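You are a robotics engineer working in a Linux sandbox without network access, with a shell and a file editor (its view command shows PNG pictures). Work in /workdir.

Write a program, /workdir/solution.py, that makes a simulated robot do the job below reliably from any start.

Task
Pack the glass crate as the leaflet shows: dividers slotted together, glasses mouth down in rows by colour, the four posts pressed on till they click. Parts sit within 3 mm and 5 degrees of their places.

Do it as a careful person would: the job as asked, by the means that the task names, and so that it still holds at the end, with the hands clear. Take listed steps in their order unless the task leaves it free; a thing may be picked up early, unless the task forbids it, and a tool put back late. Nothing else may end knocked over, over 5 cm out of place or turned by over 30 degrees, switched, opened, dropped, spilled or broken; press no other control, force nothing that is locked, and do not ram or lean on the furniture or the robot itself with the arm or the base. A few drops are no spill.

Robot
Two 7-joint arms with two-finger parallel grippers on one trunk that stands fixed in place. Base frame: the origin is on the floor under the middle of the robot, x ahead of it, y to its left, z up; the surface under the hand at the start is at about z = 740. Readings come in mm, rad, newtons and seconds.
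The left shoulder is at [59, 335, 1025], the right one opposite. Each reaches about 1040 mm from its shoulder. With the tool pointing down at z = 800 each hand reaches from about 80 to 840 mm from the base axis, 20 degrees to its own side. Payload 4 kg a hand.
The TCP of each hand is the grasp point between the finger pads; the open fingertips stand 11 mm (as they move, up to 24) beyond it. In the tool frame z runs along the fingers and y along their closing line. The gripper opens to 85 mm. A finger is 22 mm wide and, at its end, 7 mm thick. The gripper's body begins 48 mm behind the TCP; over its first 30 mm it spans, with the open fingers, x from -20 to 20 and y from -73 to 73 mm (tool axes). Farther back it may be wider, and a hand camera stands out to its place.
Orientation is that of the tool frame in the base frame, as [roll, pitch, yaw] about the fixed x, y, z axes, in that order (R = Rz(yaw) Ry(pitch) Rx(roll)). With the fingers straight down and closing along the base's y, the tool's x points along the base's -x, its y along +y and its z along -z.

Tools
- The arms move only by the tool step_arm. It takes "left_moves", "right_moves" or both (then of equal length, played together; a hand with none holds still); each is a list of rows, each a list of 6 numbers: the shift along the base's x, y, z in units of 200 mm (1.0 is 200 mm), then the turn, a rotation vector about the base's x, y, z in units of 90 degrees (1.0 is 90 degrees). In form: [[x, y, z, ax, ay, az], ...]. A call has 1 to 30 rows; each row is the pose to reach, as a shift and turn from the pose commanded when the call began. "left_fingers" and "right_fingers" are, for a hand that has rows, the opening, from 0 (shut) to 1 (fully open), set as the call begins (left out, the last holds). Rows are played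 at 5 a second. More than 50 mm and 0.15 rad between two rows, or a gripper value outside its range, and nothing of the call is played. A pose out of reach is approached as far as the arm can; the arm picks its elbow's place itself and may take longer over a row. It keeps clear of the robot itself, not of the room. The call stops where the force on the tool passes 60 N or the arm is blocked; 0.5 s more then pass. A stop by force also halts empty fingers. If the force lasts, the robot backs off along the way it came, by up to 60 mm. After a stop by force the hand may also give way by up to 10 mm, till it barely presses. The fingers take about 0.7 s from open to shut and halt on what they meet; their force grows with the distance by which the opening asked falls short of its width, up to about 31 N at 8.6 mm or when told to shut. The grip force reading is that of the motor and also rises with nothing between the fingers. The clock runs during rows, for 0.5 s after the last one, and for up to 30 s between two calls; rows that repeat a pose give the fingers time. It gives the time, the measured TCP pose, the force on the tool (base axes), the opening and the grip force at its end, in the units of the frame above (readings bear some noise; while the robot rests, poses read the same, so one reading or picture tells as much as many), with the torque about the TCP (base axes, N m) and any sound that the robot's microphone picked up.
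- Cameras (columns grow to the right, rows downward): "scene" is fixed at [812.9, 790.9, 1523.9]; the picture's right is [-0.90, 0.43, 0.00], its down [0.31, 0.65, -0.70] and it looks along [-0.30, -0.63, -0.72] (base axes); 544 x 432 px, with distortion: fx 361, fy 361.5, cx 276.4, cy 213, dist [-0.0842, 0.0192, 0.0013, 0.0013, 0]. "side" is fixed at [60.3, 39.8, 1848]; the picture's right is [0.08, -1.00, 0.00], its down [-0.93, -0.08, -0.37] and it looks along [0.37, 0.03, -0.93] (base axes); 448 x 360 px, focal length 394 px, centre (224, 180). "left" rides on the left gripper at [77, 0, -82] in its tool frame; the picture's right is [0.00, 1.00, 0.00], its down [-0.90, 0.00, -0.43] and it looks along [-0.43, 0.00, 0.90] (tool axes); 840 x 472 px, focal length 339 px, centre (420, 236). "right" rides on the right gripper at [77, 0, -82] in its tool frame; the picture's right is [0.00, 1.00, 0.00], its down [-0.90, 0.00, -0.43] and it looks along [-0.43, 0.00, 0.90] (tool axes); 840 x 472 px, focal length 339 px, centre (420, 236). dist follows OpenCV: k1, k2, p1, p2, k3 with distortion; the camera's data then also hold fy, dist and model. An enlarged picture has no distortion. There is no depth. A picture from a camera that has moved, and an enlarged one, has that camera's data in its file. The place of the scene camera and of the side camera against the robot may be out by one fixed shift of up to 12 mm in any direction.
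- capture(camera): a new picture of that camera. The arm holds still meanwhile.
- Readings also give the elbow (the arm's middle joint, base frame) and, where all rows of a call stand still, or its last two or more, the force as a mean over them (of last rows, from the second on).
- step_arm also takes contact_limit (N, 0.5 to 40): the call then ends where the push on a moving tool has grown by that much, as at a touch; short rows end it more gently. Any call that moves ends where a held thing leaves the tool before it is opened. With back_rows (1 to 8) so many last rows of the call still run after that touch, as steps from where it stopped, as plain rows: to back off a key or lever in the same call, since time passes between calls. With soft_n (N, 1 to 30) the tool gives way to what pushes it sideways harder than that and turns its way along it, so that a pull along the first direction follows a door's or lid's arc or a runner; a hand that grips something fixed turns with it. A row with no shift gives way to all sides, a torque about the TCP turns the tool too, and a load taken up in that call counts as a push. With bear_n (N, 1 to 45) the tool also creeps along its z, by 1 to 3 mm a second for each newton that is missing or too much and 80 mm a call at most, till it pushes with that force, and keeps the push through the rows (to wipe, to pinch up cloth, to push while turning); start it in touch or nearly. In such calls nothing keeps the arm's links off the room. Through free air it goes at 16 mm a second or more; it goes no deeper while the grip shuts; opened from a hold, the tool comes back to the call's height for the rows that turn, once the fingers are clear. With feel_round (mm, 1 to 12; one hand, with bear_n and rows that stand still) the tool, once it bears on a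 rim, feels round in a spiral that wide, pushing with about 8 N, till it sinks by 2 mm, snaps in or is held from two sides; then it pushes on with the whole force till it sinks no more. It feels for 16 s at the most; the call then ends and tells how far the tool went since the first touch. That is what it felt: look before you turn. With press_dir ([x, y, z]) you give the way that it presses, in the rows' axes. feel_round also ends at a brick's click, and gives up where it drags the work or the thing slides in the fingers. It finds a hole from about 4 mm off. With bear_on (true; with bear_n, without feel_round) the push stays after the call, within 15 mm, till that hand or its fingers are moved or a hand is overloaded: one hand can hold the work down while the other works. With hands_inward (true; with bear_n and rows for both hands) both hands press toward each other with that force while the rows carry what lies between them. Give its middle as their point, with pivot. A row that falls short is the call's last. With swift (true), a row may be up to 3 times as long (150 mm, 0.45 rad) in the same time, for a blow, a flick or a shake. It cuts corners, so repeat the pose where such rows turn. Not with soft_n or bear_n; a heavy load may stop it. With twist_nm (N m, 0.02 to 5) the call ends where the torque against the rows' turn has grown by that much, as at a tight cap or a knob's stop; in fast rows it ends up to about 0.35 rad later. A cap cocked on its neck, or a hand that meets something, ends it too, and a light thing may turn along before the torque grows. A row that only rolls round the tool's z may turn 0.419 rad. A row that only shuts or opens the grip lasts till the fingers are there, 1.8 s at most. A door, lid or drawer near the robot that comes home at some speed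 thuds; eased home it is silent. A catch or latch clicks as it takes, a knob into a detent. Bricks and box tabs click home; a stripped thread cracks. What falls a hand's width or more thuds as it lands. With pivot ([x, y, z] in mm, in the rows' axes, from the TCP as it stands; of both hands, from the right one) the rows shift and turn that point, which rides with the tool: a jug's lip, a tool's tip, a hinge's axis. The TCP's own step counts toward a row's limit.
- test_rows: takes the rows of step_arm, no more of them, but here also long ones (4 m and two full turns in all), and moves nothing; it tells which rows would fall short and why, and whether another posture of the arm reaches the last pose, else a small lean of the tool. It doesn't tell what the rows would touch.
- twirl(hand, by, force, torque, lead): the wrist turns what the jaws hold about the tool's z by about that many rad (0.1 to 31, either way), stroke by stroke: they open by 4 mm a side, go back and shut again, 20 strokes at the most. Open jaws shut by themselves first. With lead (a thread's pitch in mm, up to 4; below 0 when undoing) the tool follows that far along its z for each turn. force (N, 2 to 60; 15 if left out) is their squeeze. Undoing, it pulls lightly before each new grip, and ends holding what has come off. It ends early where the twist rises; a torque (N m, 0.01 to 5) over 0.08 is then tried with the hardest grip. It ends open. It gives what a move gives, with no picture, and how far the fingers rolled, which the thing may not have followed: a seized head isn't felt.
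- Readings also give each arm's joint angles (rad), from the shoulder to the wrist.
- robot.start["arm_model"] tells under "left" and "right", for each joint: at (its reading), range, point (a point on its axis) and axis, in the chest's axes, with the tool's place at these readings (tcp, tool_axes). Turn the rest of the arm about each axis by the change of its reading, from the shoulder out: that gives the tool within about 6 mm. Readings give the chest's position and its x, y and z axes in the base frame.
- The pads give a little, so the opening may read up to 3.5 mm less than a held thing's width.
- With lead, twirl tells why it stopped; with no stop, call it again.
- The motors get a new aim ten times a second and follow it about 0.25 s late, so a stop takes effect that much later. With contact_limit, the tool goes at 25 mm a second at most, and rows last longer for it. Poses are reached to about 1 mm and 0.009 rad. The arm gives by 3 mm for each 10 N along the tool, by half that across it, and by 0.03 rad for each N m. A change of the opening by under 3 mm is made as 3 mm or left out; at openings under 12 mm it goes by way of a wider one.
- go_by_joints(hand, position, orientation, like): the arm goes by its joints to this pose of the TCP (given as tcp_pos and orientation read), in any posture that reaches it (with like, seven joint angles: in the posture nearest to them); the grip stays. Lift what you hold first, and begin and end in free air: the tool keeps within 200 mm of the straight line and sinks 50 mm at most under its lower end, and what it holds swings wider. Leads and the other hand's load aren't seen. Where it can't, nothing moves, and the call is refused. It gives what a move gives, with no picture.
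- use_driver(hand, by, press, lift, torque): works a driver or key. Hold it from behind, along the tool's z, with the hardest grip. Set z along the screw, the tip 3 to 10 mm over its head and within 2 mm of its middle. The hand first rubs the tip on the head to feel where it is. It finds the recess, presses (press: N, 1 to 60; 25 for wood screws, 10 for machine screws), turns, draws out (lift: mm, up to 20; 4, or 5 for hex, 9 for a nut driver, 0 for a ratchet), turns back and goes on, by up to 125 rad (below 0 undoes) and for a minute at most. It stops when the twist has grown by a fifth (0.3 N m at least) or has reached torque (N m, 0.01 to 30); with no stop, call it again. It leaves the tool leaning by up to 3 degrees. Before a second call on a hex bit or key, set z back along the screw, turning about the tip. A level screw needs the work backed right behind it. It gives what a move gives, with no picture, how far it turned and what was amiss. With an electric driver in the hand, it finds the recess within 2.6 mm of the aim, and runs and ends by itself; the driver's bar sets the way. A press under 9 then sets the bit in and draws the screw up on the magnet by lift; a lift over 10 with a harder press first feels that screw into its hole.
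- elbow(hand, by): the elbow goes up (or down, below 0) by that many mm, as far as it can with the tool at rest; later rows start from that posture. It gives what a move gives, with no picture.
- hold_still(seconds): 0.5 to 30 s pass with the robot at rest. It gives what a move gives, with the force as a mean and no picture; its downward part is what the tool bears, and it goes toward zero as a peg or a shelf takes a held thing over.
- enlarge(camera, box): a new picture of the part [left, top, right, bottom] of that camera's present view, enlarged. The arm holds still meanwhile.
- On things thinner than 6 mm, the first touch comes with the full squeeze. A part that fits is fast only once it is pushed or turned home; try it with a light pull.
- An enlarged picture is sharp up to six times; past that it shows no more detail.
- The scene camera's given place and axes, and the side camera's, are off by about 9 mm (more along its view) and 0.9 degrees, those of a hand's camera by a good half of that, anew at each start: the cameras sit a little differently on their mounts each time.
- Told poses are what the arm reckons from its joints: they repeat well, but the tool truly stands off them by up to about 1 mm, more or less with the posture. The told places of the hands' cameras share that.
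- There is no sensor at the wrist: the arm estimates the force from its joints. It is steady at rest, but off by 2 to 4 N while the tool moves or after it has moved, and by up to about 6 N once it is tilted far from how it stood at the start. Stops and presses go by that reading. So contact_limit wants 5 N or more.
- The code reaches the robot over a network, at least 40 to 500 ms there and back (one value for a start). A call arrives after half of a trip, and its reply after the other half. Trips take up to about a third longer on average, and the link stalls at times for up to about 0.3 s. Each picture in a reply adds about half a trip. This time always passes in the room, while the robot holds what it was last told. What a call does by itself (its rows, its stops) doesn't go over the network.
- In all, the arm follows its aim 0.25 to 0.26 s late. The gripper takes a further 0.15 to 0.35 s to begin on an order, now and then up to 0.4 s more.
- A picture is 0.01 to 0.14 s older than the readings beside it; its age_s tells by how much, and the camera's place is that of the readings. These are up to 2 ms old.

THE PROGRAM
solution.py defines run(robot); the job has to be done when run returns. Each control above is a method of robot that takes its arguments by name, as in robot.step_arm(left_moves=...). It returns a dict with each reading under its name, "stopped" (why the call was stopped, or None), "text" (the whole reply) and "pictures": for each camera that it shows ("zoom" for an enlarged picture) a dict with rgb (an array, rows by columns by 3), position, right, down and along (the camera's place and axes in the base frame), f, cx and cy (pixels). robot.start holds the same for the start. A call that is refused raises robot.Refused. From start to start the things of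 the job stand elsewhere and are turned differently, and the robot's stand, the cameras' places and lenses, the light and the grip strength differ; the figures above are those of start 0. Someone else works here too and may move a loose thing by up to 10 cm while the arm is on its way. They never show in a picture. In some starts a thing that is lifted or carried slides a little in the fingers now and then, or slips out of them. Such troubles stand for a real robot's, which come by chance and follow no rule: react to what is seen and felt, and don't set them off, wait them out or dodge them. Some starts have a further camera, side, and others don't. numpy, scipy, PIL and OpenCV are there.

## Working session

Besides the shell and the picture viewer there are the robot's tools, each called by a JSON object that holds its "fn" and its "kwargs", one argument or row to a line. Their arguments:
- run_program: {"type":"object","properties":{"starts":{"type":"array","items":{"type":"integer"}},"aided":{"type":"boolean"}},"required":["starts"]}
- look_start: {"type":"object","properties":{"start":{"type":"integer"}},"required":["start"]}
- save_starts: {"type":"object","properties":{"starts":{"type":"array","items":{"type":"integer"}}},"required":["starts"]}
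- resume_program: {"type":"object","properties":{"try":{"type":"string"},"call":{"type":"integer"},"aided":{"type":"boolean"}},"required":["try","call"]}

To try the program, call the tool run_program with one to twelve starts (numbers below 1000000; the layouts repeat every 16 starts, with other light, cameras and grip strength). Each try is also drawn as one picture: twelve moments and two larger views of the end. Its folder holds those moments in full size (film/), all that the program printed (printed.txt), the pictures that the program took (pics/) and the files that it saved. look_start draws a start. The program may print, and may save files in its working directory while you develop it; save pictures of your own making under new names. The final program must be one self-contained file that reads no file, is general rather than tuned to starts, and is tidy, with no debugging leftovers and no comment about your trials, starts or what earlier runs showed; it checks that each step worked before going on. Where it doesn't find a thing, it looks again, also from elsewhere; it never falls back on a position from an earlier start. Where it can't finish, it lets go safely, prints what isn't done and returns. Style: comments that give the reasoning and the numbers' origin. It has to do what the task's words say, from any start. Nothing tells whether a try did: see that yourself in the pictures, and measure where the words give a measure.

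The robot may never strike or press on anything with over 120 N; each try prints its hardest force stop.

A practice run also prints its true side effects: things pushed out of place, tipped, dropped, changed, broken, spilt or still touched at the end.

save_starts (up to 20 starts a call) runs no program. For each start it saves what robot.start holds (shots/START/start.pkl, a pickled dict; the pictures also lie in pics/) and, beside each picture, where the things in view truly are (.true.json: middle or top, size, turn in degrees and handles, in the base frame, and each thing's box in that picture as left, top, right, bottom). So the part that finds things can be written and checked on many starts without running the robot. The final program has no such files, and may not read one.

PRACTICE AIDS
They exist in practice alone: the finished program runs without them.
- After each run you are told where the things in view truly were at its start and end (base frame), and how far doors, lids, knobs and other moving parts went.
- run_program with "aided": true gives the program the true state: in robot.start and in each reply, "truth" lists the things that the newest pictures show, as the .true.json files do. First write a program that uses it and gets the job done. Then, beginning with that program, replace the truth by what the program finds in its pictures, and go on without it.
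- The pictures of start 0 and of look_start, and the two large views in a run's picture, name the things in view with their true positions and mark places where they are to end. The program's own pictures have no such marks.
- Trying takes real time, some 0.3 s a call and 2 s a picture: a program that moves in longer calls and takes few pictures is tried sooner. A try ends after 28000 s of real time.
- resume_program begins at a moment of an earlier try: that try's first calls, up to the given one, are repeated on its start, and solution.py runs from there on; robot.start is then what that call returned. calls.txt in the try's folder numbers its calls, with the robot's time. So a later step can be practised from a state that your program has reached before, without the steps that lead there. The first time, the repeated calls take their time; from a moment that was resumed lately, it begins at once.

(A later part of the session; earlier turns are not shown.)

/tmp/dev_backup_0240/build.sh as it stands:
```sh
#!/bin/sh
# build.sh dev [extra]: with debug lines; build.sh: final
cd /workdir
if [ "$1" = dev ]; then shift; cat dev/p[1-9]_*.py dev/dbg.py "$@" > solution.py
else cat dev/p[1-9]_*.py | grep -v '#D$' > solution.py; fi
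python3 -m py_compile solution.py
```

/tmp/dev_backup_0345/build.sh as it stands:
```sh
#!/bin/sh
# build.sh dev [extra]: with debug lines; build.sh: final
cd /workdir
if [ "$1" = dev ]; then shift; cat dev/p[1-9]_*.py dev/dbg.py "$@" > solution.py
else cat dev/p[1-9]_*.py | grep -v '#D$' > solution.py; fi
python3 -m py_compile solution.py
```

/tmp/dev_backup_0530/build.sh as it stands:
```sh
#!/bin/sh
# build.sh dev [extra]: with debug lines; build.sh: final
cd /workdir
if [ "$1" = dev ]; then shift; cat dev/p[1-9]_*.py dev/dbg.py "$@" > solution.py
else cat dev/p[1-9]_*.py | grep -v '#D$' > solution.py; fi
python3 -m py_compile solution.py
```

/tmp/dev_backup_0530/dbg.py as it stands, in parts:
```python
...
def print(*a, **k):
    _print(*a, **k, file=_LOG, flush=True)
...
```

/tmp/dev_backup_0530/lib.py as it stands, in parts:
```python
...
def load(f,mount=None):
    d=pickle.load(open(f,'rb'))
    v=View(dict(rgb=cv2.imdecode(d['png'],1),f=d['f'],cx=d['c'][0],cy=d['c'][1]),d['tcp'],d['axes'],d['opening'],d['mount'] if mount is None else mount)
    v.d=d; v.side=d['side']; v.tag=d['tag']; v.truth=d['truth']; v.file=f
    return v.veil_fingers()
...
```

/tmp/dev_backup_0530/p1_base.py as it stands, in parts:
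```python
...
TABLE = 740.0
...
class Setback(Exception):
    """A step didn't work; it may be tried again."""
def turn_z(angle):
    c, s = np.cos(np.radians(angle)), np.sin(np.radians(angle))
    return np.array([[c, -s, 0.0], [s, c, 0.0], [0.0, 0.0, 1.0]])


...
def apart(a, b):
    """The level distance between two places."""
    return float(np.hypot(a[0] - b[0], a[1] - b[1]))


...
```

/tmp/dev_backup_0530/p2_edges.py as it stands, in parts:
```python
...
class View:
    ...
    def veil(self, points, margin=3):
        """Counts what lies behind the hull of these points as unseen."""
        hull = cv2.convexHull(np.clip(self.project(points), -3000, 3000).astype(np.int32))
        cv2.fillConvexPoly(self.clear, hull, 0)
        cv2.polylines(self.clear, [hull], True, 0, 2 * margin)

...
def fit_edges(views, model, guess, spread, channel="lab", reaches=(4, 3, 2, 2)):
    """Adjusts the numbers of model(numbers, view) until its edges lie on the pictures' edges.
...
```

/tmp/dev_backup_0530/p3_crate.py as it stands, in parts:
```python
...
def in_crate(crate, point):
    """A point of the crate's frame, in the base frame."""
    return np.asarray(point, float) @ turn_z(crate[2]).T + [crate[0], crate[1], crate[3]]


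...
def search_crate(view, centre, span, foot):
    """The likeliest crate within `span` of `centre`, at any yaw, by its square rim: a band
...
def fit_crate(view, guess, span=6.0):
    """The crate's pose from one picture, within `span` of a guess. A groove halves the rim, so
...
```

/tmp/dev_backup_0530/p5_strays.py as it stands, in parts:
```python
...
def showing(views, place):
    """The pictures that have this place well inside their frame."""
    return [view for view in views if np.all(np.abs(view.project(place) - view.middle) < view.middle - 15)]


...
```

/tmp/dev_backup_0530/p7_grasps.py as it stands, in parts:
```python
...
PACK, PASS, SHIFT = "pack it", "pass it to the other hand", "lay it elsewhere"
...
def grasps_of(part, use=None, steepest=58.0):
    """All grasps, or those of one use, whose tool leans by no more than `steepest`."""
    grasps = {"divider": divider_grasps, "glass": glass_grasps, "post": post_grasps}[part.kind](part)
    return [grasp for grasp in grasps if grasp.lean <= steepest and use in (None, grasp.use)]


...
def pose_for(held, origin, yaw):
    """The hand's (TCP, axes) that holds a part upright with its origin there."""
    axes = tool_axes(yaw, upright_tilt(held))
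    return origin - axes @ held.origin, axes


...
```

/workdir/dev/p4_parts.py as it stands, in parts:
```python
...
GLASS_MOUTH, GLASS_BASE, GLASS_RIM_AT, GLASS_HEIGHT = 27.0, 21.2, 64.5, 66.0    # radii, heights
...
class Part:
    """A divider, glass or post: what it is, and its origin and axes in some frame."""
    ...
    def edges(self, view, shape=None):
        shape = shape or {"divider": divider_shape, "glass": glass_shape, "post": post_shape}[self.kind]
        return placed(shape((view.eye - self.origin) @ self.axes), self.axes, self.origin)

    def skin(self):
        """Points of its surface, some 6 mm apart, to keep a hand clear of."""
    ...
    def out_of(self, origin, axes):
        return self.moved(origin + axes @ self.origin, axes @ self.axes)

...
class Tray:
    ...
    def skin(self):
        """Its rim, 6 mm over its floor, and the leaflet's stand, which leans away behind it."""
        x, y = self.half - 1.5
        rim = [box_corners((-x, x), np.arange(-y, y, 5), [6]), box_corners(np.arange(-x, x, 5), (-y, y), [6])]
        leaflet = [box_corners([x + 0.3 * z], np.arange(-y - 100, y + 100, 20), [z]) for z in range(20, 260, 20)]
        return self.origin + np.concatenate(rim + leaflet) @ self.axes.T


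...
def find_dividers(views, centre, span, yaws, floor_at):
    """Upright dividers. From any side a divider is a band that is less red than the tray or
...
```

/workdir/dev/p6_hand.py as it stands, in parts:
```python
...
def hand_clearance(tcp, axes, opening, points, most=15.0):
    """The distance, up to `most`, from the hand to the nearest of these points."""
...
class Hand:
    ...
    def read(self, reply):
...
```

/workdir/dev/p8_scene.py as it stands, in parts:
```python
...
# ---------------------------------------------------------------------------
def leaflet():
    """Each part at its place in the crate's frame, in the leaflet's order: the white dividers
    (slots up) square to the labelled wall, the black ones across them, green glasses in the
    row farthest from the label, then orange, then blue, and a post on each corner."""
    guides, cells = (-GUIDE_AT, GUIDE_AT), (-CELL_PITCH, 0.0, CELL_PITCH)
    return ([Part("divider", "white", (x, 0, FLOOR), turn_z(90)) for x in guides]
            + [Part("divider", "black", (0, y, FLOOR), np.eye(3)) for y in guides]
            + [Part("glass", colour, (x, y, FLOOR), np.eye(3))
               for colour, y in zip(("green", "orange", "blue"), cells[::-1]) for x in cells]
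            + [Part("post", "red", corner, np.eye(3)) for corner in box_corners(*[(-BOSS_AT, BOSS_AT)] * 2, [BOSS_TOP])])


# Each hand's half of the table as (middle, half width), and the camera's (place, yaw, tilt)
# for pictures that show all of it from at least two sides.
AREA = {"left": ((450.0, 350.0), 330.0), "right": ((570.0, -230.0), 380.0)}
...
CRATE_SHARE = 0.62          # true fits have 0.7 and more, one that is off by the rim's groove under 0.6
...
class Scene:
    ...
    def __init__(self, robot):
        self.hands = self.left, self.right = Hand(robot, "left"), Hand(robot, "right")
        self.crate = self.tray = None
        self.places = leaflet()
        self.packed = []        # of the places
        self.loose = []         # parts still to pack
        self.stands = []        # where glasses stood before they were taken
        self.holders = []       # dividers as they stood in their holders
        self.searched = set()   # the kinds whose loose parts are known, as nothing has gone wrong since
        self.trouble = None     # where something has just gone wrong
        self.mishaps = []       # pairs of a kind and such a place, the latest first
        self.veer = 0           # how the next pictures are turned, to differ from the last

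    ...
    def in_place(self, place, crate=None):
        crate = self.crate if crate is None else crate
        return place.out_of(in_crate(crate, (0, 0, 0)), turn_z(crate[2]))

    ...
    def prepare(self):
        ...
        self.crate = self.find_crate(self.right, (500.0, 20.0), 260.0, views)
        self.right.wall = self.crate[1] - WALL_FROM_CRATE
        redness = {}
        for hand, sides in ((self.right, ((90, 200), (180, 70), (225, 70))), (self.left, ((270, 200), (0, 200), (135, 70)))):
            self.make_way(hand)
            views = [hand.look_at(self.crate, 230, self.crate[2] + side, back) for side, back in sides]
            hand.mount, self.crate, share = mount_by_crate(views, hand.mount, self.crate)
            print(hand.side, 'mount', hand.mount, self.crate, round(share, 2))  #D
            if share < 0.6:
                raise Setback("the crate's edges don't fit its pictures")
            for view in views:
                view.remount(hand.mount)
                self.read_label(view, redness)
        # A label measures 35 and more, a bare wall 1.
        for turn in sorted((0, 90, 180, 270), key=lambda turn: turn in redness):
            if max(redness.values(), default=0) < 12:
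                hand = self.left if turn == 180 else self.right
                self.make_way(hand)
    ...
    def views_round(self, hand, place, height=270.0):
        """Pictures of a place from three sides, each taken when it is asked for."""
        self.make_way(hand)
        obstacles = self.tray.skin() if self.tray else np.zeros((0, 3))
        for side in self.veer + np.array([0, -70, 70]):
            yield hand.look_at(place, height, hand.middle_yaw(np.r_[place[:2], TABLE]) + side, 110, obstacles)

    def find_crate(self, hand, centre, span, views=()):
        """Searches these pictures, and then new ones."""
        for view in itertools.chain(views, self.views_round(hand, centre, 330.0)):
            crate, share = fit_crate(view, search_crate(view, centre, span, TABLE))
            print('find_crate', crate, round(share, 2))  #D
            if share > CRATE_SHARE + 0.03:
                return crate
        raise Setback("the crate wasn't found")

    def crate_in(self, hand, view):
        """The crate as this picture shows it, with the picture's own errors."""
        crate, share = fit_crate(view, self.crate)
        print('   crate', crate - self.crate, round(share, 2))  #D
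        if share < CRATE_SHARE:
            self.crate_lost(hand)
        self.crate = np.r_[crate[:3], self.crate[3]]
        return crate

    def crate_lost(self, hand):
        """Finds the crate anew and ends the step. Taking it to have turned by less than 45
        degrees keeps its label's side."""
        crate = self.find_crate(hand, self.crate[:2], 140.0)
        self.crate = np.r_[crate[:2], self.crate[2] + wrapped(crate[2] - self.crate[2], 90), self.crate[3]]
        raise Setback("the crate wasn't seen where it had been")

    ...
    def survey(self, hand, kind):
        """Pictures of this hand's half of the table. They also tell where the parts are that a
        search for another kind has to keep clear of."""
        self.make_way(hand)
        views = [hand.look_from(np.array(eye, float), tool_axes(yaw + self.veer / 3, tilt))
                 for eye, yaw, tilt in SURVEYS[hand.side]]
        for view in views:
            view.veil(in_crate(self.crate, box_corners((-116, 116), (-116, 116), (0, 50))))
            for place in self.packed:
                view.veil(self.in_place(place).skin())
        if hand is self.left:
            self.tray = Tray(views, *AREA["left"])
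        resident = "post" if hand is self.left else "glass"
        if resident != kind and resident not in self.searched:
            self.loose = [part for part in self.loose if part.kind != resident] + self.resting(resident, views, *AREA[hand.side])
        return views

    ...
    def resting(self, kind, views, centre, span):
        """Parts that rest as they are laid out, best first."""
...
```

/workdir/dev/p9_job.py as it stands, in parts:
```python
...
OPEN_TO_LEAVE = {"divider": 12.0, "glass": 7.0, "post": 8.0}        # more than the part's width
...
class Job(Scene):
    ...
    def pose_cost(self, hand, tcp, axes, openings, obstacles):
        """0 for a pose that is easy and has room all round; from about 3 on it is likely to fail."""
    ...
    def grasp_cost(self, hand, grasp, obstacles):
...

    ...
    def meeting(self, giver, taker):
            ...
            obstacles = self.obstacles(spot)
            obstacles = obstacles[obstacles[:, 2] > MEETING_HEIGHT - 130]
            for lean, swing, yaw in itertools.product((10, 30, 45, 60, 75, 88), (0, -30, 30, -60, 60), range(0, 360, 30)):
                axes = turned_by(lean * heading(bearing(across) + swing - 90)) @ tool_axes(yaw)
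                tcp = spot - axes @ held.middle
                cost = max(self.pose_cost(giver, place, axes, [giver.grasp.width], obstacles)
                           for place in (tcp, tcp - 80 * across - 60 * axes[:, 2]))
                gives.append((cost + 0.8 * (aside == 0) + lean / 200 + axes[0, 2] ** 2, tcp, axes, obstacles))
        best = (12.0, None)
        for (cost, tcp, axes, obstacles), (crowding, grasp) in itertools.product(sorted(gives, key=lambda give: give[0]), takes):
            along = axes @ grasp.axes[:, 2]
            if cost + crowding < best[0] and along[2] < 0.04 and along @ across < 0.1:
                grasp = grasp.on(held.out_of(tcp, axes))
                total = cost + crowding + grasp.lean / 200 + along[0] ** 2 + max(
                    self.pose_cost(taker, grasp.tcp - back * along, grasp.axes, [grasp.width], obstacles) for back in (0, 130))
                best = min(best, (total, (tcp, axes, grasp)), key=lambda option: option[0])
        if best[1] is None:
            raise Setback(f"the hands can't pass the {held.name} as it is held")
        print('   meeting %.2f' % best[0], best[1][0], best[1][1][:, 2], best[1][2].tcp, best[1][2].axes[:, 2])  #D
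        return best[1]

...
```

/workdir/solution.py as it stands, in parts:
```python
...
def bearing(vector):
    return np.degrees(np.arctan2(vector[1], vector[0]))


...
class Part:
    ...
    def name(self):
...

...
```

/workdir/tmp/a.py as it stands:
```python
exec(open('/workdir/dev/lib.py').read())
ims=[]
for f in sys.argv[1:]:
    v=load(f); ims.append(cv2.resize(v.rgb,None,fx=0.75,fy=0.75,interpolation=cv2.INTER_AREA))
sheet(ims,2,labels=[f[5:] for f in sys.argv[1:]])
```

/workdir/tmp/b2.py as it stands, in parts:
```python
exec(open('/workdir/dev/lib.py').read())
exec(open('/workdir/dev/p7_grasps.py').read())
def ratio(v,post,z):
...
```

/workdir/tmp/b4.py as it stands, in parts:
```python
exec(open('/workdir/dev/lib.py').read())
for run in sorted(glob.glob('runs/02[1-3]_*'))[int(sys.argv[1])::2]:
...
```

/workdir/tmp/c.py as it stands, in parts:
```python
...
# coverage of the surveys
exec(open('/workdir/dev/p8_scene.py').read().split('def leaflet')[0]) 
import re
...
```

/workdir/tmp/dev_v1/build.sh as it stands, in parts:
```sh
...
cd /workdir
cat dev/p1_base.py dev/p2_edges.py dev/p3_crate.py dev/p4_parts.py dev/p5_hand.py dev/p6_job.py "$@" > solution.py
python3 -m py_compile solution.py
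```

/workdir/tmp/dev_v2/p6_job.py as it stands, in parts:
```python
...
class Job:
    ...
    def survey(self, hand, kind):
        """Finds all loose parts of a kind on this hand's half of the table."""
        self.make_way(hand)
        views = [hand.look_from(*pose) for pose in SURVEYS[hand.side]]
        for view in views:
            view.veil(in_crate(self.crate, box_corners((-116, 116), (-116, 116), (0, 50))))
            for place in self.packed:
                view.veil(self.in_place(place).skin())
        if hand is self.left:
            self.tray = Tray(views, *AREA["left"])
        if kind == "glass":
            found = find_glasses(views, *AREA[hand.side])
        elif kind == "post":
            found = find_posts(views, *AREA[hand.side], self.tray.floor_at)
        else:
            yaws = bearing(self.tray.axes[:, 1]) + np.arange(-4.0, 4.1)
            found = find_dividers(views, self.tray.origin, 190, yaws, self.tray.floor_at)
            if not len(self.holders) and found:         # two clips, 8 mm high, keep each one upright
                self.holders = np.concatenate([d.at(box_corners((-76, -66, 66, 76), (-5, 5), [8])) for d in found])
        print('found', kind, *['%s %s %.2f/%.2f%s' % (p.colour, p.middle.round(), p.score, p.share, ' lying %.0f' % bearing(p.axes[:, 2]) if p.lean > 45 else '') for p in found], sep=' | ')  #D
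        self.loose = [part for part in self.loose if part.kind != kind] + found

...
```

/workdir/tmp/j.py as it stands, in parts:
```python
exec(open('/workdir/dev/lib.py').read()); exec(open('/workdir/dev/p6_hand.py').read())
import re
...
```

```bash
cd /workdir && sed -n 163,220p runs/024_start88/log.txt | cut -c1-150 | grep -v "refind\|gripped\|heard\|aimed\|touched\|  held"; ls runs/024_start88/*.pkl | tail -32 | xargs -n1 basename | tr '\n' ' '
```

```text
   found red post [385. 144. 751.] lean 90 z [ 0.28 -0.96 -0.  ] 0.87
   found red post [513. 244. 759.] lean 90 z [-0.84 -0.55 -0.  ] 0.85
   found red post [494. 324. 759.] lean 90 z [-0.37 -0.93 -0.  ] 0.82
   found red post [487. 360. 759.] lean 90 z [-0.94  0.34  0.  ] 0.72
outlook post [450. 350.] 4 missing []
chose red post [385. 144. 751.] left pack it yaw 106 lean 44 w 22+10 cost 1.54 [ 1  0 20] t 604.3
   place yaw 61 cost 0.47
   peg [-1.02 -0.87  0.  ] 0.95
   pressed -0.737445234241477 [-0.1 -2.1  1.6]
   lowered [-0.3  -0.28 -0.74] [-0.1 -2.1  1.6]
chose red post [494. 324. 759.] left pack it yaw 68 lean 35 w 22+10 cost 1.37 [ 1  0 20] t 647.4
   place yaw 91 cost 0.41
   peg [-0.43 -0.95  0.  ] 0.81
   pressed 0.24152997067028537 [ 4.9 -5.4 15.4]
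   lowered [-0.37  0.42  0.24] [ 4.9 -5.4 15.4]
chose red post [513. 244. 759.] left pack it yaw 33 lean 44 w 22+10 cost 1.49 [ 1  0 20] t 686.8
   place yaw 181 cost 0.43
   peg [-0.68 -0.99  0.  ] 0.94
   pressed -1.0895590467558804 [-0.1 -1.1 17. ]
   lowered [ 0.01  0.15 -1.09] [-0.1 -1.1 17. ]
chose red post [487. 360. 759.] left lay it elsewhere yaw 160 lean 0 w 22+10 cost 4.20 [2. 0. 8.] t 729.5
unwinding left [0.805, 0.916, -0.63, 1.655, 1.571, 1.182, -2.267]
   laid [530.43 269.11 759.01] [ 0.5   0.24 -0.84] [-0.8 -2.   3.1]
unwinding left [0.597, 0.447, 0.024, 2.238, 1.522, 0.656, 0.693]
   place yaw 106 cost 1.37
   peg [-0.31 -1.04  0.  ] 0.94
      [left 826] the left tool went since the first touch: [-0.3, 0.3, -0.2]
   felt round -0.08212438216605733 [-0.1 -4.5  7.3]
   pressed -1.2821243821659891 [ 0.6 -5.1 18.4]
   lowered [-0.08  0.25 -1.28] [ 0.6 -5.1 18.4]
   crate [ 0.3  -0.99 -0.07  0.28] 0.69
   crate [-0.23  0.65 -0.05 -0.12] 0.83
w061_survey.pkl w062_survey.pkl w063_survey.pkl w064_survey.pkl w065_take.pkl w066_look_in_hand.pkl w067_take.pkl w068_look_in_hand.pkl w069_take.pkl w070_look_in_hand.pkl w071_take.pkl w072_take.pkl w073_look_in_hand.pkl w074_inspect.pkl w075_inspect.pkl w076_take.pkl w077_look_in_hand.pkl w078_views_round.pkl w079_views_round.pkl w080_views_round.pkl w081_views_round.pkl w082_survey.pkl w083_survey.pkl w084_survey.pkl w085_survey.pkl w086_survey.pkl w087_survey.pkl w088_take.pkl w089_look_in_hand.pkl w090_check.pkl w091_inspect.pkl w092_inspect.pkl 
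```

```bash
cd /workdir && python3 tmp/a.py runs/024_start88/w073_look_in_hand.pkl runs/024_start88/w074_inspect.pkl runs/024_start88/w077_look_in_hand.pkl runs/024_start88/w091_inspect.pkl; awk '$1>800 && $1<838' runs/024_start88/joints.txt | cut -c1-170
```

```text
800.6 left [ 704.4 -131.9  854.1] yaw 106 [ 0.16  1.14 -0.59  1.04 -0.23  0.56  1.17] [ 437.  275. 1204.] [ 0.1 -2.7 -0.4] 21.6
802.4 left [ 698.5 -111.6  854.8] yaw 106 [ 0.14  1.1  -0.58  1.09 -0.22  0.56  1.16] [ 432.1  285.1 1216.9] [ 0.1 -3.4 -1.8] 21.6
803.8 left [ 698.1 -111.6  839.1] yaw 106 [ 0.13  1.13 -0.58  1.1  -0.22  0.54  1.18] [ 437.   285.9 1206.9] [ 0.1 -1.7 -0.4] 21.6
805.2 left [ 698.7 -111.4  839. ] yaw 105 [ 0.13  1.13 -0.59  1.1  -0.22  0.53  1.19] [ 437.1  287.9 1206.9] [ 0.8 -1.7 -0.7] 21.6
808.3 left [ 698.5 -111.7  828.8] yaw 105 [ 0.13  1.15 -0.6   1.11 -0.22  0.52  1.2 ] [ 440.   288.  1200.2] [ 0.  -3.  -1.4] 21.6
825.8 left [ 698.5 -111.3  822.9] yaw 104 [ 0.1   1.17 -0.64  1.11 -0.19  0.5   1.22] [ 444.9  296.2 1190.9] [-0.1 -4.5  7.3] 21.6
829.2 left [ 698.3 -111.2  821.7] yaw 105 [ 0.1   1.17 -0.64  1.13 -0.2   0.47  1.22] [ 445.   297.  1192.1] [ 0.6 -5.1 18.4] 21.6
831.0 left [ 698.4 -111.3  821.5] yaw 105 [ 0.1   1.17 -0.64  1.13 -0.19  0.47  1.22] [ 444.9  297.8 1192.1] [-1.8 -3.6  0. ] 30.5
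832.5 left [ 693.  -108.7  848.4] yaw 105 [ 0.11  1.11 -0.62  1.13 -0.19  0.53  1.17] [ 434.   295.1 1214. ] [ 0.1 -3.4 -1.3] 30.5
833.9 left [ 692.7 -108.9  900. ] yaw 105 [ 0.12  1.03 -0.6   1.1  -0.19  0.61  1.11] [ 418.   292.9 1243.2] [-0.9 -4.7  0.1] 30.5
837.6 left [460.1 421.1 949.7] yaw 180 [-0.21  0.34  0.02  1.77 -0.01  1.03  0.24] [ 197.1  365.1 1421.1] [-0.9 -2.4  0.2] 30.5
```

View /workdir/tmp/o.png

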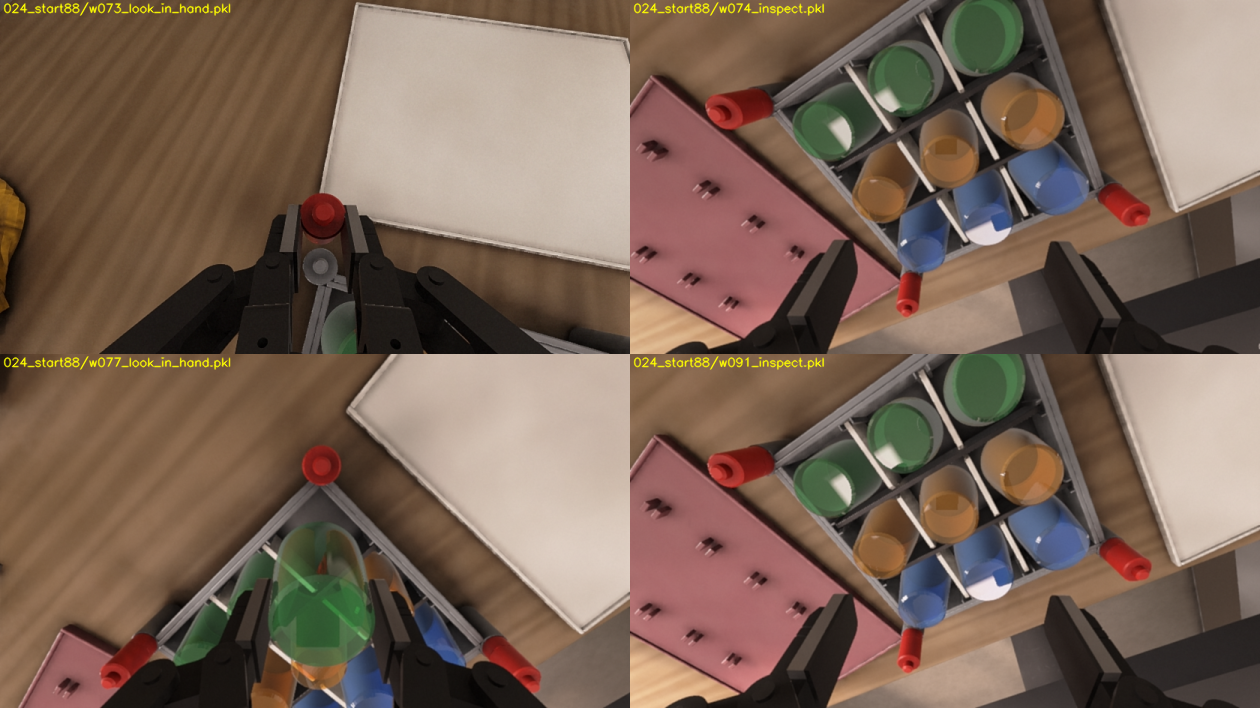

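```bash
cd /workdir && cat > tmp/b6.py <<'E'
exec(open('/workdir/dev/lib.py').read())
src=open('/workdir/dev/p8_scene.py').read(); exec(src[src.index('def leaflet'):src.index("# Each hand's half")])
import re
for run in sorted(glob.glob('runs/024_*')):
    log=open(run+'/log.txt').read()
    m=re.findall(r'left mount \[.*?\] \[(.*?)\]',log)[0]; crate=np.array(m.split(),float)
    fs=sorted(glob.glob(run+'/w*_inspect.pkl'))[-2:]+(['runs/024_start88/w077_look_in_hand.pkl'] if run.endswith('88') else [])
    out=[]
    for f in fs:
        v=load(f)
        if v.d['held']: h=v.d['held']; v.veil(Part(h['kind'],h['colour'],h['origin'],h['axes']).out_of(v.tcp,v.axes).skin())
        c0,s0=fit_crate(v,crate); r=[]
        for kind in('post','glass'):
            for p in leaflet():
                if p.kind==kind: v.veil(p.out_of(in_crate(crate,(0,0,0)),turn_z(crate[2])).skin(),1)
            c1,s1=fit_crate(v,crate); 
            bad=max(fit_edges([v],crate_edges,crate+np.r_[turn_z(crate[2])[:2,:2]@d,0,0],(2,2,1,.7),reaches=(1.5,))[1] for d in((4.2,0),(0,4.2),(-4.2,0),(0,-4.2)))
            r.append('%.2f(%.2f) d%.2f'%(s1,bad,apart(c0,c1)))
        out.append('%.2f -> '%s0+' -> '.join(r))
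    print(run[5:],' | '.join(out))
E
python3 tmp/b6.py
```

```text
024_start108 0.74 -> 0.84(0.54) d0.02 -> 0.87(0.60) d0.05 | 0.75 -> 0.87(0.63) d0.03 -> 0.89(0.69) d0.02
024_start124 0.74 -> 0.86(0.67) d0.02 -> 0.92(0.70) d0.04 | 0.80 -> 0.89(0.67) d0.00 -> 0.94(0.76) d0.01
024_start126 0.73 -> 0.85(0.63) d0.00 -> 0.91(0.69) d0.03 | 0.86 -> 0.86(0.67) d0.02 -> 0.95(0.79) d0.04
024_start142 0.73 -> 0.85(0.66) d0.01 -> 0.92(0.69) d0.03 | 0.83 -> 0.83(0.68) d0.01 -> 0.88(0.78) d0.03
024_start80 0.74 -> 0.85(0.69) d0.00 -> 0.91(0.78) d0.02 | 0.79 -> 0.85(0.69) d0.02 -> 0.91(0.77) d0.03
024_start82 0.71 -> 0.79(0.63) d0.00 -> 0.85(0.74) d0.02 | 0.73 -> 0.85(0.68) d0.00 -> 0.88(0.71) d0.02
024_start83 0.75 -> 0.87(0.65) d0.01 -> 0.93(0.73) d0.03 | 0.82 -> 0.86(0.71) d0.02 -> 0.93(0.81) d0.05
024_start85 0.77 -> 0.88(0.66) d0.01 -> 0.93(0.67) d0.04 | 0.73 -> 0.88(0.66) d0.00 -> 0.92(0.67) d0.01
024_start86 0.76 -> 0.88(0.55) d0.01 -> 0.93(0.51) d0.05 | 0.80 -> 0.89(0.42) d0.00 -> 0.94(0.43) d0.01
024_start88 0.69 -> 0.81(0.60) d0.02 -> 0.84(0.65) d0.05 | 0.78 -> 0.79(0.52) d0.01 -> 0.90(0.57) d0.03 | 0.63 -> 0.67(0.62) d0.09 -> 0.67(0.69) d0.20
024_start89 0.74 -> 0.86(0.66) d0.00 -> 0.89(0.72) d0.03 | 0.78 -> 0.84(0.65) d0.01 -> 0.90(0.78) d0.05
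024_start90 0.70 -> 0.83(0.40) d0.04 -> 0.87(0.40) d0.05 | 0.75 -> 0.85(0.54) d0.01 -> 0.88(0.56) d0.00
```

```bash
cd /workdir && python3 - <<'E'
def sub(f,a,b):
    s=open(f).read(); assert s.count(a)==1,(f,a,s.count(a)); open(f,'w').write(s.replace(a,b))
P8='dev/p8_scene.py'
sub(P8,'''        self.crate = self.tray = None
''','''        self.crate = self.tray = None
        self.crate_share = CRATE_SHARE
''')
sub(P8,'''        """Searches these pictures, and then new ones."""
        for view in itertools.chain(views, self.views_round(hand, centre, 330.0)):
            crate, share = fit_crate(view, search_crate(view, centre, span, TABLE))
            print('find_crate', crate, round(share, 2))  #D
            if share > CRATE_SHARE + 0.03:
                return crate
        raise Setback("the crate wasn't found")
''','''        """Searches these pictures, and then new ones. Packed posts hide a tenth of its edges."""
        least = CRATE_SHARE + 0.03 - 0.025 * sum(place.kind == "post" for place in self.packed)
        for view in itertools.chain(views, self.views_round(hand, centre, 330.0)):
            crate, share = fit_crate(view, search_crate(view, centre, span, TABLE))
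            print('find_crate', crate, round(share, 2))  #D
            if share > least:
                return crate
        raise Setback("the crate wasn't found")
''')
sub(P8,'''        crate, share = fit_crate(view, self.crate)
        print('   crate', crate - self.crate, round(share, 2))  #D
        if share < CRATE_SHARE:
''','''        for place in self.packed:
            if place.kind == "post":
                view.veil(self.in_place(place).skin(), 1)
        crate, share = fit_crate(view, self.crate)
        print('   crate', crate - self.crate, round(share, 2))  #D
        if share < self.crate_share:
''')
sub(P8,'''        degrees keeps its label's side."""
        crate = self.find_crate(hand, self.crate[:2], 140.0)
''','''        degrees keeps its label's side. If it hasn't moved, its edges show poorly in this light."""
        crate = self.find_crate(hand, self.crate[:2], 140.0)
        self.crate_share -= 0.06 * (apart(crate, self.crate) < 3)
''')
P9='dev/p9_job.py'
sub(P9,"            if share < 0.6:\n                self.crate_lost(hand)","            if share < self.crate_share:\n                self.crate_lost(hand)")
E
cat dev/p5_strays.py
```

```text
# ---------------------------------------------------------------------------
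# Finding parts that have fallen, and may lie in any way
# ---------------------------------------------------------------------------
FREE_POSE = (4, 4, 4, 8, 8, 8)
LOWEST, HIGHEST = TABLE - 3.0, TABLE + 115.0        # a part may lie on the packed crate


def axes_about(z):
    """Axes with this z; their y is level."""
    y = unit(np.cross(UP, z)) if abs(z[2]) < 0.9999 else heading(90)
    return np.stack([np.cross(y, z), y, z], axis=1)


def all_directions(count):
    heights = np.linspace(1, -1, count)
    return [np.sqrt(1 - z * z) * heading(137.5 * n) + z * UP for n, z in enumerate(heights)]


def support(views, edges_in, shifts=np.zeros((1, 3)), blur=1.0):
    """How well all pictures bear out the edges that edges_in(view) gives, for each shift."""
    return np.mean([view.score_shifts(unsigned(edges_in(view)), "lab", shifts, blur) for view in views], axis=0)


def merit(views, part):
    """Of a fitted part, 0 to 2."""
    return part.share + support(views, part.edges)[0]


def showing(views, place):
    """The pictures that have this place well inside their frame."""
    return [view for view in views if np.all(np.abs(view.project(place) - view.middle) < view.middle - 15)]


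def has_colour(hue, colour):
    """What lies behind a glass tints it; all that, in light and shade, lies between grey and the table's hue."""
    if colour == "red":
        return hue[..., 0] > RED
    plain = np.clip(hue @ TABLE_HUE / (TABLE_HUE @ TABLE_HUE), 0, 1)[..., None] * TABLE_HUE
    return ((np.linalg.norm(hue - HUES[colour], axis=-1) < 0.78 * np.linalg.norm(HUES[colour]))
            & (np.linalg.norm(hue - plain, axis=-1) > 7))


def coloured_lumps(views, centre, span, colour, size):
    """The middles of lumps of about this size that have the colour in all pictures of them."""
    step = size / 7
    layers = []
    heights = np.arange(TABLE + step / 2, HIGHEST, step)
    for z in heights:
        points = plan_points(centre, 0.0, span, step, z)
        layers.append(share_of_views(views, points, lambda hue: has_colour(hue, colour), 2) > 0.7)
    filled = uniform_filter(np.float32(layers), 7, mode="constant")
    return [np.r_[points[i][:2], heights[filled[:, i[0], i[1]].argmax()]] for i in peaks(filled.max(axis=0), 0.25, 4)[:4]]


def find_fallen_round(views, centre, span, kind, colour):
    """Glasses or posts: each lump of their colour is tried with its axis every 17 degrees."""
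    size = 2 * GLASS_BASE if kind == "glass" else 2 * POST_RADIUS
    shifts = grid(*[(size / 4, size / 12)] * 3)
    found = []
    for lump in coloured_lumps(views, centre, span, colour, size):
        near, starts = showing(views, lump), []
        for direction in all_directions(140):
            part = Part(kind, colour, lump, axes_about(direction))
            part.origin += lump - part.middle
            scores = support(near, part.edges, shifts, 2.0)
            starts.append((scores.max(), part.moved(part.origin + shifts[scores.argmax()])))
        starts = [part for _, part in sorted(starts, key=lambda start: -start[0])[:5]]
        starts += [part.nudged(np.array([0, 0, 0, 0, 180.0, 0]), part.axes) for part in starts[:2]]
        fits = [part.fitted(near, FREE_POSE, reaches=(8, 6, 4, 3, 2, 2)) for part in starts] if len(near) > 1 else []
        best = max(fits, key=lambda fit: merit(near, fit), default=None)
        # True ones have a merit of 1.3 (glass) and 1.6 (post) or more; lumps of other things less.
        if best and merit(near, best) > (1.15 if kind == "glass" else 1.52):
            best.axes = axes_about(best.axes[:, 2]) if best.lean > 5 else np.eye(3)
            found.append(best)
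    return found


def straight_edges(view):
    """The rays to both ends of each long straight edge that has something grey at its side."""
    lab = view.channel("lab")
    plain = np.uint8(np.clip(2.5 * lab[..., 0], 0, 255)), np.uint8(np.clip(60 + 3 * lab[..., 1], 0, 255))
    found = [cv2.createLineSegmentDetector().detect(image)[0] for image in plain]
    ends = np.concatenate([np.zeros((0, 1, 4))] + [lines for lines in found if lines is not None]).reshape(-1, 2, 2) + 0.5
    ends = ends[np.linalg.norm(ends[:, 1] - ends[:, 0], axis=1) > 45]
    middles, across = ends.mean(axis=1)[:, None], unit(ends[:, 1] - ends[:, 0])[:, None, ::-1] * [1, -1]
    beside = middles + across * np.array([[-3.0], [3.0]])
    grey = (np.linalg.norm(pick(view.channel("hue"), beside), axis=-1) < 13) & view.sees(beside)
    ends = ends[grey.any(axis=1)]
    return unit(np.concatenate([(ends - view.middle) / view.focus, np.ones((len(ends), 2, 1))], axis=-1) @ view.to_camera)


def lines_in_space(views, centre, span):
    """Stretches of line over the table that two pictures agree on, by their two ends."""
    rays, lines = [straight_edges(view) for view in views], [np.zeros((0, 2, 3))]
    for a, b in itertools.permutations(range(len(views)), 2):
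        # An edge and the eye span a plane; the other picture's rays meet it at the line's ends.
        normals = unit(np.cross(rays[b][:, 0], rays[b][:, 1]))
        steepness = np.einsum("aek,bk->abe", rays[a], normals)
        reach = (normals @ (views[b].eye - views[a].eye))[:, None] / np.where(np.abs(steepness) < 0.1, np.nan, steepness)
        ends = views[a].eye + reach[..., None] * rays[a][:, None]
        along, middle = ends[:, :, 1] - ends[:, :, 0], ends.mean(axis=2)
        length = np.linalg.norm(along, axis=-1)
        overlap = np.einsum("abk,bk->ab", unit(middle - views[b].eye), unit(rays[b].sum(axis=1)))
        good = ((ends[..., 2].min(axis=-1) > LOWEST) & (ends[..., 2].max(axis=-1) < HIGHEST) & (length > 40)
                & (length < DIVIDER_LENGTH + 6) & (np.abs(along[..., 2]) < 0.5 * length)
                & (np.abs(middle[..., :2] - centre[:2]).max(axis=-1) < span)
                & (overlap > np.einsum("bk,bk->b", rays[b][:, 0], unit(rays[b].sum(axis=1)))))
        lines.append(ends[good])
    return np.concatenate(lines)


def divider_on_line(views, ends):
    """The likeliest divider that has this line for a long edge, and its score."""
    middle, along = ends.mean(axis=0), unit(ends[1] - ends[0])
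    frame = axes_about(along)
    edge = line(*ends, 20)
    angles = np.radians(np.arange(0, 360, 4))
    ways = np.cos(angles)[:, None] * frame[:, 0] + np.sin(angles)[:, None] * frame[:, 1]
    ways = ways[middle[2] + DIVIDER_HEIGHT * ways[:, 2] > LOWEST]
    up = ways[support(views, lambda _: edge, DIVIDER_HEIGHT * ways).argmax()]
    divider = Part("divider", None, middle, np.stack([along, np.cross(up, along), up], axis=1))
    shifts = grid((98 - np.linalg.norm(ends[1] - ends[0]) / 2, 1.5)) * along
    outline = [divider.at(corners) for corners in ([(-94, 0, 4), (-94, 0, 32)], [(94, 0, 4), (94, 0, 32)],
                                                   [(-90, 0, 0), (90, 0, 0)], [(-90, 0, 36), (90, 0, 36)])]
    scores = np.prod([support(views, lambda _: line(*side, 12), shifts, 1.5) for side in outline], axis=0)
    return scores.max(), divider.moved(middle + shifts[scores.argmax()])


def in_crate_wall(crate, part):
    """Whether a part would run through the crate's wall, whose straight edges are like a divider's."""
    x, y, z = np.abs((part.skin() - in_crate(crate, (0, 0, 0))) @ turn_z(crate[2])).T
    return np.mean((np.abs(np.maximum(x, y) - 99) < 7) & (z < WALL_TOP + 2)) > 0.15


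def plain_shares(views, divider):
    """How much of the face, but for its slots, is of each of the dividers' colours."""
    xs = np.arange(-88, 89, 8)
    face = divider.at(box_corners(xs[np.abs(np.abs(xs) - GUIDE_AT) > 4], [0], (7, 18, 29)))
    white, black = [], []
    for view in views:
        uv = view.project(face)
        uv = uv[view.sees(uv)]
        if len(uv):
            light = pick(view.channel("lab"), uv)[:, 0, 0] / np.median(view.channel("lab")[view.clear > 0, 0])
            grey = np.linalg.norm(pick(view.channel("hue"), uv)[:, 0], axis=1) < 9
            white, black = white + list(grey & (light > 1.05)), black + list(light < 0.85)
    return {"white": np.mean(white or [0]), "black": np.mean(black or [0])}


def as_true_divider(views, strip):
    """A list of the one (worth, divider) that a fitted strip is, or of none. A divider is plain white or
    black, and its slots tell which way up it belongs; one that stands on an edge has likely not turned over."""
    plain = plain_shares(views, strip)
    colour = max(plain, key=plain.get)
    ways = sorted((strip, strip.nudged(np.array([0, 0, 0, 180.0, 0, 0]), strip.axes)), key=lambda way: way.lean)
    slots = [support(views, lambda view: way.edges(view, slot_shape))[0] for way in ways]
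    lead = (slots[0] - slots[1]) * (1 if colour == "white" else -1)
    standing = ways[0].lean < 45
    divider = ways[int(lead < (-0.3 if standing else 0.0))]
    divider.colour, divider.share = colour, strip.share
    divider.slots = (plain[colour], lead)  #D
    sure = abs(lead) > 0.12 or (standing and strip.share > 0.83 and merit(views, strip) > 1.5)
    return [(merit(views, strip) + plain[colour], divider)] if sure and plain[colour] > 0.7 else []


def find_fallen_dividers(views, centre, span, crate):
    """Dividers, best first, by long edges that several pictures agree on."""
    lines = lines_in_space(views, np.asarray(centre), span)
    starts = [divider_on_line(near, ends) for ends in lines[:800] for near in [showing(views, ends.mean(axis=0))] if len(near) > 1]
    print('lines', len(lines))  #D
    tried, found = [], []
    for _, start in sorted(starts, key=lambda start: -start[0]):
        near = showing(views, start.middle)
        if (len(tried) < 25 and len(near) > 1 and not in_crate_wall(crate, start)
                and all(np.linalg.norm(start.middle - other) > 6 for other in tried)):
            tried.append(start.middle)
            # Each edge is a pair of lines, 4 mm apart, so there are several fair fits close by.
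            fits = [start.nudged(np.array([0, aside, 0, roll, 0, 0.0]), start.axes).fitted(near, FREE_POSE)
                    for aside in (-2, 2) for roll in (-6, 0, 6)]
            divider = max(fits, key=lambda fit: fit.share)
            if merit(near, divider) > 1.36 and not in_crate_wall(crate, divider):
                found += as_true_divider(near, divider)
    return [divider for _, divider in sorted(found, key=lambda find: -find[0])]
```

```bash
cd /workdir && sh dev/build.sh dev && timeout 400 python3 dev/mock.py 3 0 | tail -1; tail -1 tmp/mock/log.txt; sh dev/build.sh && wc solution.py && awk 'length>125{print FILENAME": "FNR": "length}' dev/p[1-9]_*.py | wc -l; awk 'length>125{print FNR": "length": "$0}' solution.py; grep -n -i "start\b.*[0-9]\|trial\|debug\|TODO\|#D\|run [0-9]\|earlier\|open(" solution.py | cut -c1-140; grep -n "print(" solution.py; python3 -m pyflakes solution.py 2>&1 | head; python3 - <<'E'
import ast,re,collections
src=open('/workdir/solution.py').read(); t=ast.parse(src)
names=collections.Counter()
for n in ast.walk(t):
    if isinstance(n,ast.Name) and isinstance(n.ctx,ast.Load): names[n.id]+=1
    if isinstance(n,ast.Attribute) and isinstance(n.ctx,ast.Load): names[n.attr]+=1
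for n in ast.walk(t):
    if isinstance(n,(ast.FunctionDef,ast.ClassDef)) and not names[n.name] and not n.name.startswith('__'): print('unused def',n.name)
    if isinstance(n,ast.Attribute) and isinstance(n.ctx,ast.Store) and not names[n.attr]: print('unused attr',n.attr)
    if isinstance(n,ast.FunctionDef):
        loads={m.id for m in ast.walk(n) if isinstance(m,ast.Name) and isinstance(m.ctx,ast.Load)}
        for m in ast.walk(n):
            if isinstance(m,ast.Name) and isinstance(m.ctx,ast.Store) and m.id not in loads and m.id!='_': print('unused local',n.name,m.id)
        for a in n.args.args:
            if a.arg not in loads and a.arg!='self': print('unused arg',n.name,a.arg)
for n in t.body:
    if isinstance(n,ast.Assign):
        for m in ast.walk(n):
            if isinstance(m,ast.Name) and isinstance(m.ctx,ast.Store) and not names[m.id]: print('unused const',m.id)
E
```

```text
calls 491 46.49898416
The crate is packed.
  2365  15564 124168 solution.py
20
584: 127:             rings = [(h, np.interp(h, (0, GLASS_RIM_AT), (GLASS_MOUTH, GLASS_BASE))) for h in (0, 22, 44, 55, 66)] + [(66, 11)]
772: 128:         if all(abs((origin - other.origin) @ other.axes[:, 1]) > 20 or apart(origin, other.origin) > 190 for other in dividers):
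1020: 131:     starts = [divider_on_line(near, ends) for ends in lines[:800] for near in [showing(views, ends.mean(axis=0))] if len(near) > 1]
1385: 131:         for turn, tilt, higher, nearer in itertools.product(range(-30, 31, 10), (0, -10, 10, -20, 20), (0, 70), range(0, 181, 60)):
1456: 130:         return [Grasp(part, 14 * UP, tool_axes(yaw, tilt), width, 10) for yaw in range(0, 360, 15) for tilt in (0, -15, -30, -45)]
1619: 127:     fits = [part.fitted(near, (2, 2, 1, 1, 1, 2)) for part in parts for near in [showing(views, part.middle)] if len(near) > 1]
1766: 129:             self.loose = [part for part in self.loose if part.kind != resident] + self.resting(resident, views, *AREA[hand.side])
1789: 137:             found = find_dividers(views, self.tray.origin, 190, bearing(self.tray.axes[:, 1]) + np.arange(-4.0, 4.1), self.tray.floor_at)
1922: 128:         return [(self.pose_cost(hand, *pose_for(held, deepest, yaw), [grasp.width + OPEN_TO_LEAVE[place.kind]], obstacles), yaw)
2022: 133:                 options.append((cost + min([9.0] + [self.grasp_cost(hand, g, obstacles) for g in grasps_of(rest, PACK)[:3]]), grasp))
2078: 129:         for (cost, tcp, axes, obstacles), (crowding, grasp) in itertools.product(sorted(gives, key=lambda give: give[0]), takes):
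2083: 127:                     self.pose_cost(taker, grasp.tcp - back * along, grasp.axes, [grasp.width], obstacles) for back in (0, 130))
2127: 134:             room, nearest = min([(15.0, None)] + [(hand_clearance(grasp.tcp, grasp.axes, grasp.width + grasp.play, part.skin()), part)
2128: 127:                                                   for part in self.loose if part.name != place.name], key=lambda pair: pair[0])
93:def line(start, end, count, brighter=(0.0, 0.0, 0.0)):
362:    near, far = (fit_edges([view], crate_edges, start, (2, 2, 1, 0.7), reaches=(3, 2.5, 2)) for start in (guess, best[1]))
374:    start = shifts[view.score_shifts(edges, "lab", shifts).argmax(), :2]
375:    shift, share = fit_edges([view], lambda x, _: placed(edges, np.eye(3), np.r_[x, 0]), start, (1, 1), reaches=(3, 2))
919:        starts = [part for _, part in sorted(starts, key=lambda start: -start[0])[:5]]
1022:    for _, start in sorted(starts, key=lambda start: -start[0]):
1025:                and all(np.linalg.norm(start.middle - other) > 6 for other in tried)):
1028:            fits = [start.nudged(np.array([0, aside, 0, roll, 0, 0.0]), start.axes).fitted(near, FREE_POSE)
1269:        """Poses from here to there that start and end gently. A wrist that comes within 25 degrees
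1524:    return max((start.sought(view, grid((9, 1.0), (9, 1.0), (0, 1)), turns)
1539:        start = held.nudged(np.r_[shift, 0, turn, 0], np.eye(3)).out_of(view.tcp, view.axes)
1540:        seen = start.fitted([view], (1.5, 0.5, 1.5, 0.3, 1.5, 0.3), view.axes, shape, reaches=(5, 3, 2, 2))
1569:    return max((start.fitted(views, spread, part.axes, reaches=(4, 3, 2)) for start in starts), key=lambda fit: fit.share)
2232:                print(f"The {place.name} didn't go in.")
2236:                print(f"Setback: {setback}.")
2315:                print(f"Setback: {setback}.")
2361:        print(f"Giving up: {setback}.")
2365:    print("Not done: " + ", ".join(undone) + "." if undone else "The crate is packed.")
python3.13: No module named pyflakes
unused arg crate_edges view
unused arg glass_base_shape eye
unused def run
```

```bash
cd /workdir && python3 - <<'E'
def sub(f,a,b):
    f='dev/'+f; s=open(f).read(); assert s.count(a)==1,(f,a,s.count(a)); open(f,'w').write(s.replace(a,b))
sub('p4_parts.py','''            rings = [(h, np.interp(h, (0, GLASS_RIM_AT), (GLASS_MOUTH, GLASS_BASE))) for h in (0, 22, 44, 55, 66)] + [(66, 11)]
''','''            rings = [(h, np.interp(h, (0, GLASS_RIM_AT), (GLASS_MOUTH, GLASS_BASE))) for h in (0, 22, 44, 55, 66)]
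            rings.append((GLASS_HEIGHT, 11))
''')
sub('p4_parts.py','''> 20 or apart(origin, other.origin) > 190 for other in dividers):''','''> 20 or apart(origin, other.origin) > 190
               for other in dividers):''')
sub('p5_strays.py','''for ends in lines[:800] for near in [showing''','''for ends in lines[:800]
              for near in [showing''')
sub('p6_hand.py','''        for turn, tilt, higher, nearer in itertools.product(range(-30, 31, 10), (0, -10, 10, -20, 20), (0, 70), range(0, 181, 60)):
''','''        turns, tilts = range(-30, 31, 10), (0, -10, 10, -20, 20)
        for turn, tilt, higher, nearer in itertools.product(turns, tilts, (0, 70), range(0, 181, 60)):
''')
sub('p7_grasps.py','''width, 10) for yaw in range(0, 360, 15) for tilt in (0, -15, -30, -45)]''','''width, 10)
                for yaw in range(0, 360, 15) for tilt in (0, -15, -30, -45)]''')
sub('p8_scene.py','''for part in parts for near in [showing(views, part.middle)]''','''for part in parts
            for near in [showing(views, part.middle)]''')
sub('p8_scene.py','''            self.loose = [part for part in self.loose if part.kind != resident] + self.resting(resident, views, *AREA[hand.side])
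''','''            self.loose = [part for part in self.loose if part.kind != resident]
            self.loose += self.resting(resident, views, *AREA[hand.side])
''')
sub('p8_scene.py','''            found = find_dividers(views, self.tray.origin, 190, bearing(self.tray.axes[:, 1]) + np.arange(-4.0, 4.1), self.tray.floor_at)
''','''            yaws = bearing(self.tray.axes[:, 1]) + np.arange(-4.0, 4.1)
            found = find_dividers(views, self.tray.origin, 190, yaws, self.tray.floor_at)
''')
sub('p9_job.py','''        return [(self.pose_cost(hand, *pose_for(held, deepest, yaw), [grasp.width + OPEN_TO_LEAVE[place.kind]], obstacles), yaw)
                for yaw in yaws]
''','''        openings = [grasp.width + OPEN_TO_LEAVE[place.kind]]
        return [(self.pose_cost(hand, *pose_for(held, deepest, yaw), openings, obstacles), yaw) for yaw in yaws]
''')
sub('p9_job.py','''                options.append((cost + min([9.0] + [self.grasp_cost(hand, g, obstacles) for g in grasps_of(rest, PACK)[:3]]), grasp))
''','''                retaking = min([9.0] + [self.grasp_cost(hand, g, obstacles) for g in grasps_of(rest, PACK)[:3]])
                options.append((cost + retaking, grasp))
''')
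sub('p9_job.py','''        best = (12.0, None)
        for (cost, tcp, axes, obstacles), (crowding, grasp) in itertools.product(sorted(gives, key=lambda give: give[0]), takes):
''','''        gives.sort(key=lambda give: give[0])
        best = (12.0, None)
        for (cost, tcp, axes, obstacles), (crowding, grasp) in itertools.product(gives, takes):
''')
sub('p9_job.py','''                total = cost + crowding + grasp.lean / 200 + along[0] ** 2 + max(
                    self.pose_cost(taker, grasp.tcp - back * along, grasp.axes, [grasp.width], obstacles) for back in (0, 130))
''','''                taking = max(self.pose_cost(taker, grasp.tcp - back * along, grasp.axes, [grasp.width], obstacles)
                             for back in (0, 130))
                total = cost + crowding + taking + grasp.lean / 200 + along[0] ** 2
''')
sub('p9_job.py','''            room, nearest = min([(15.0, None)] + [(hand_clearance(grasp.tcp, grasp.axes, grasp.width + grasp.play, part.skin()), part)
                                                  for part in self.loose if part.name != place.name], key=lambda pair: pair[0])
''','''            rooms = [(hand_clearance(grasp.tcp, grasp.axes, grasp.width + grasp.play, part.skin()), part)
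                     for part in self.loose if part.name != place.name]
            room, nearest = min(rooms, key=lambda pair: pair[0], default=(15.0, None))
''')
E
sh dev/build.sh dev && timeout 280 python3 dev/mock.py 3 0 | tail -1; tail -1 tmp/mock/log.txt; timeout 280 python3 dev/mock.py 5 0.1 | tail -1; tail -1 tmp/mock/log.txt; grep -c Setback tmp/mock/log.txt; sh dev/build.sh; awk 'length>125' solution.py | wc -l; grep -c "#D" solution.py; cp solution.py tmp/final_a.py
```

```text
calls 491 46.98662968
The crate is packed.
calls 160 7.76415241
Not done: white divider not packed, white divider not packed, black divider not packed, black divider not packed, green glass not packed, green glass not packed, green glass not packed, orange glass not packed, orange glass not packed, orange glass not packed, blue glass not packed, blue glass not packed, blue glass not packed, red post not packed, red post not packed, red post not packed, red post not packed.
9
0
0
```

```bash
cd /workdir && grep "Setback\|Giving\|didn't" tmp/mock/log.txt | head -20; grep -n "FAIL\|rng\|random" dev/mock.py | cut -c1-220
```

```text
Setback: the right arm didn't get there (blocked).
Setback: the right arm didn't get there (blocked).
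Setback: the right arm didn't get there (blocked).
Setback: the white divider slipped out of the fingers.
Setback: the left arm didn't get there (blocked).
Setback: the left arm didn't get there (blocked).
Setback: the left arm didn't get there (blocked).
Setback: the right arm didn't get there (blocked).
Setback: the right arm didn't get there (blocked).
Giving up: a step failed 6 times over.
12:rng=np.random.default_rng(int(sys.argv[1]) if sys.argv[1:] else 0); P=float(sys.argv[2]) if sys.argv[2:] else 0
16:    d=ALL['divider'][0]; d.axes=d.axes@turn_z(rng.uniform(-8,8))@turned_by([90,0,0]); d.origin+=[0,0,2]
18:    g=ALL['glass'][1]; g.axes=axes_about(heading(rng.uniform(0,360))); g.origin=g.origin+25*UP-33*g.axes[:,2]
63:        if rng.random()<P/3: self.r[h+'_width']=0.
64:        if rng.random()<P: return self.reply(stopped='blocked')
65:        return self.reply(text='heard: snap' if k.get('contact_limit',0)>15 and rng.random()>10*P else '')
```

```bash
cd /workdir && sh dev/build.sh dev && for a in "11 0.004" "12 0.008" "13 0.015" "14 0.006 stray" "15 0.02"; do timeout 110 python3 dev/mock.py $a 2>&1 | tail -2 | cut -c1-150; tail -1 tmp/mock/log.txt | cut -c1-100; grep -c Setback tmp/mock/log.txt; done; sh dev/build.sh; cmp solution.py tmp/final_a.py && echo final
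```

```text
calls 497 50.136511529
The crate is packed.
1
calls 401 21.458377829
Not done: green glass not packed, orange glass not packed, orange glass not packed, orange glass not
6
calls 371 15.274767315
Not done: black divider not packed, green glass not packed, green glass not packed, green glass not 
10
calls 348 14.854114497
Not done: black divider not packed, green glass not packed, green glass not packed, green glass not 
8
calls 455 31.684769111
Not done: blue glass not packed, red post not packed, red post not packed, red post not packed, red 
9
final
```

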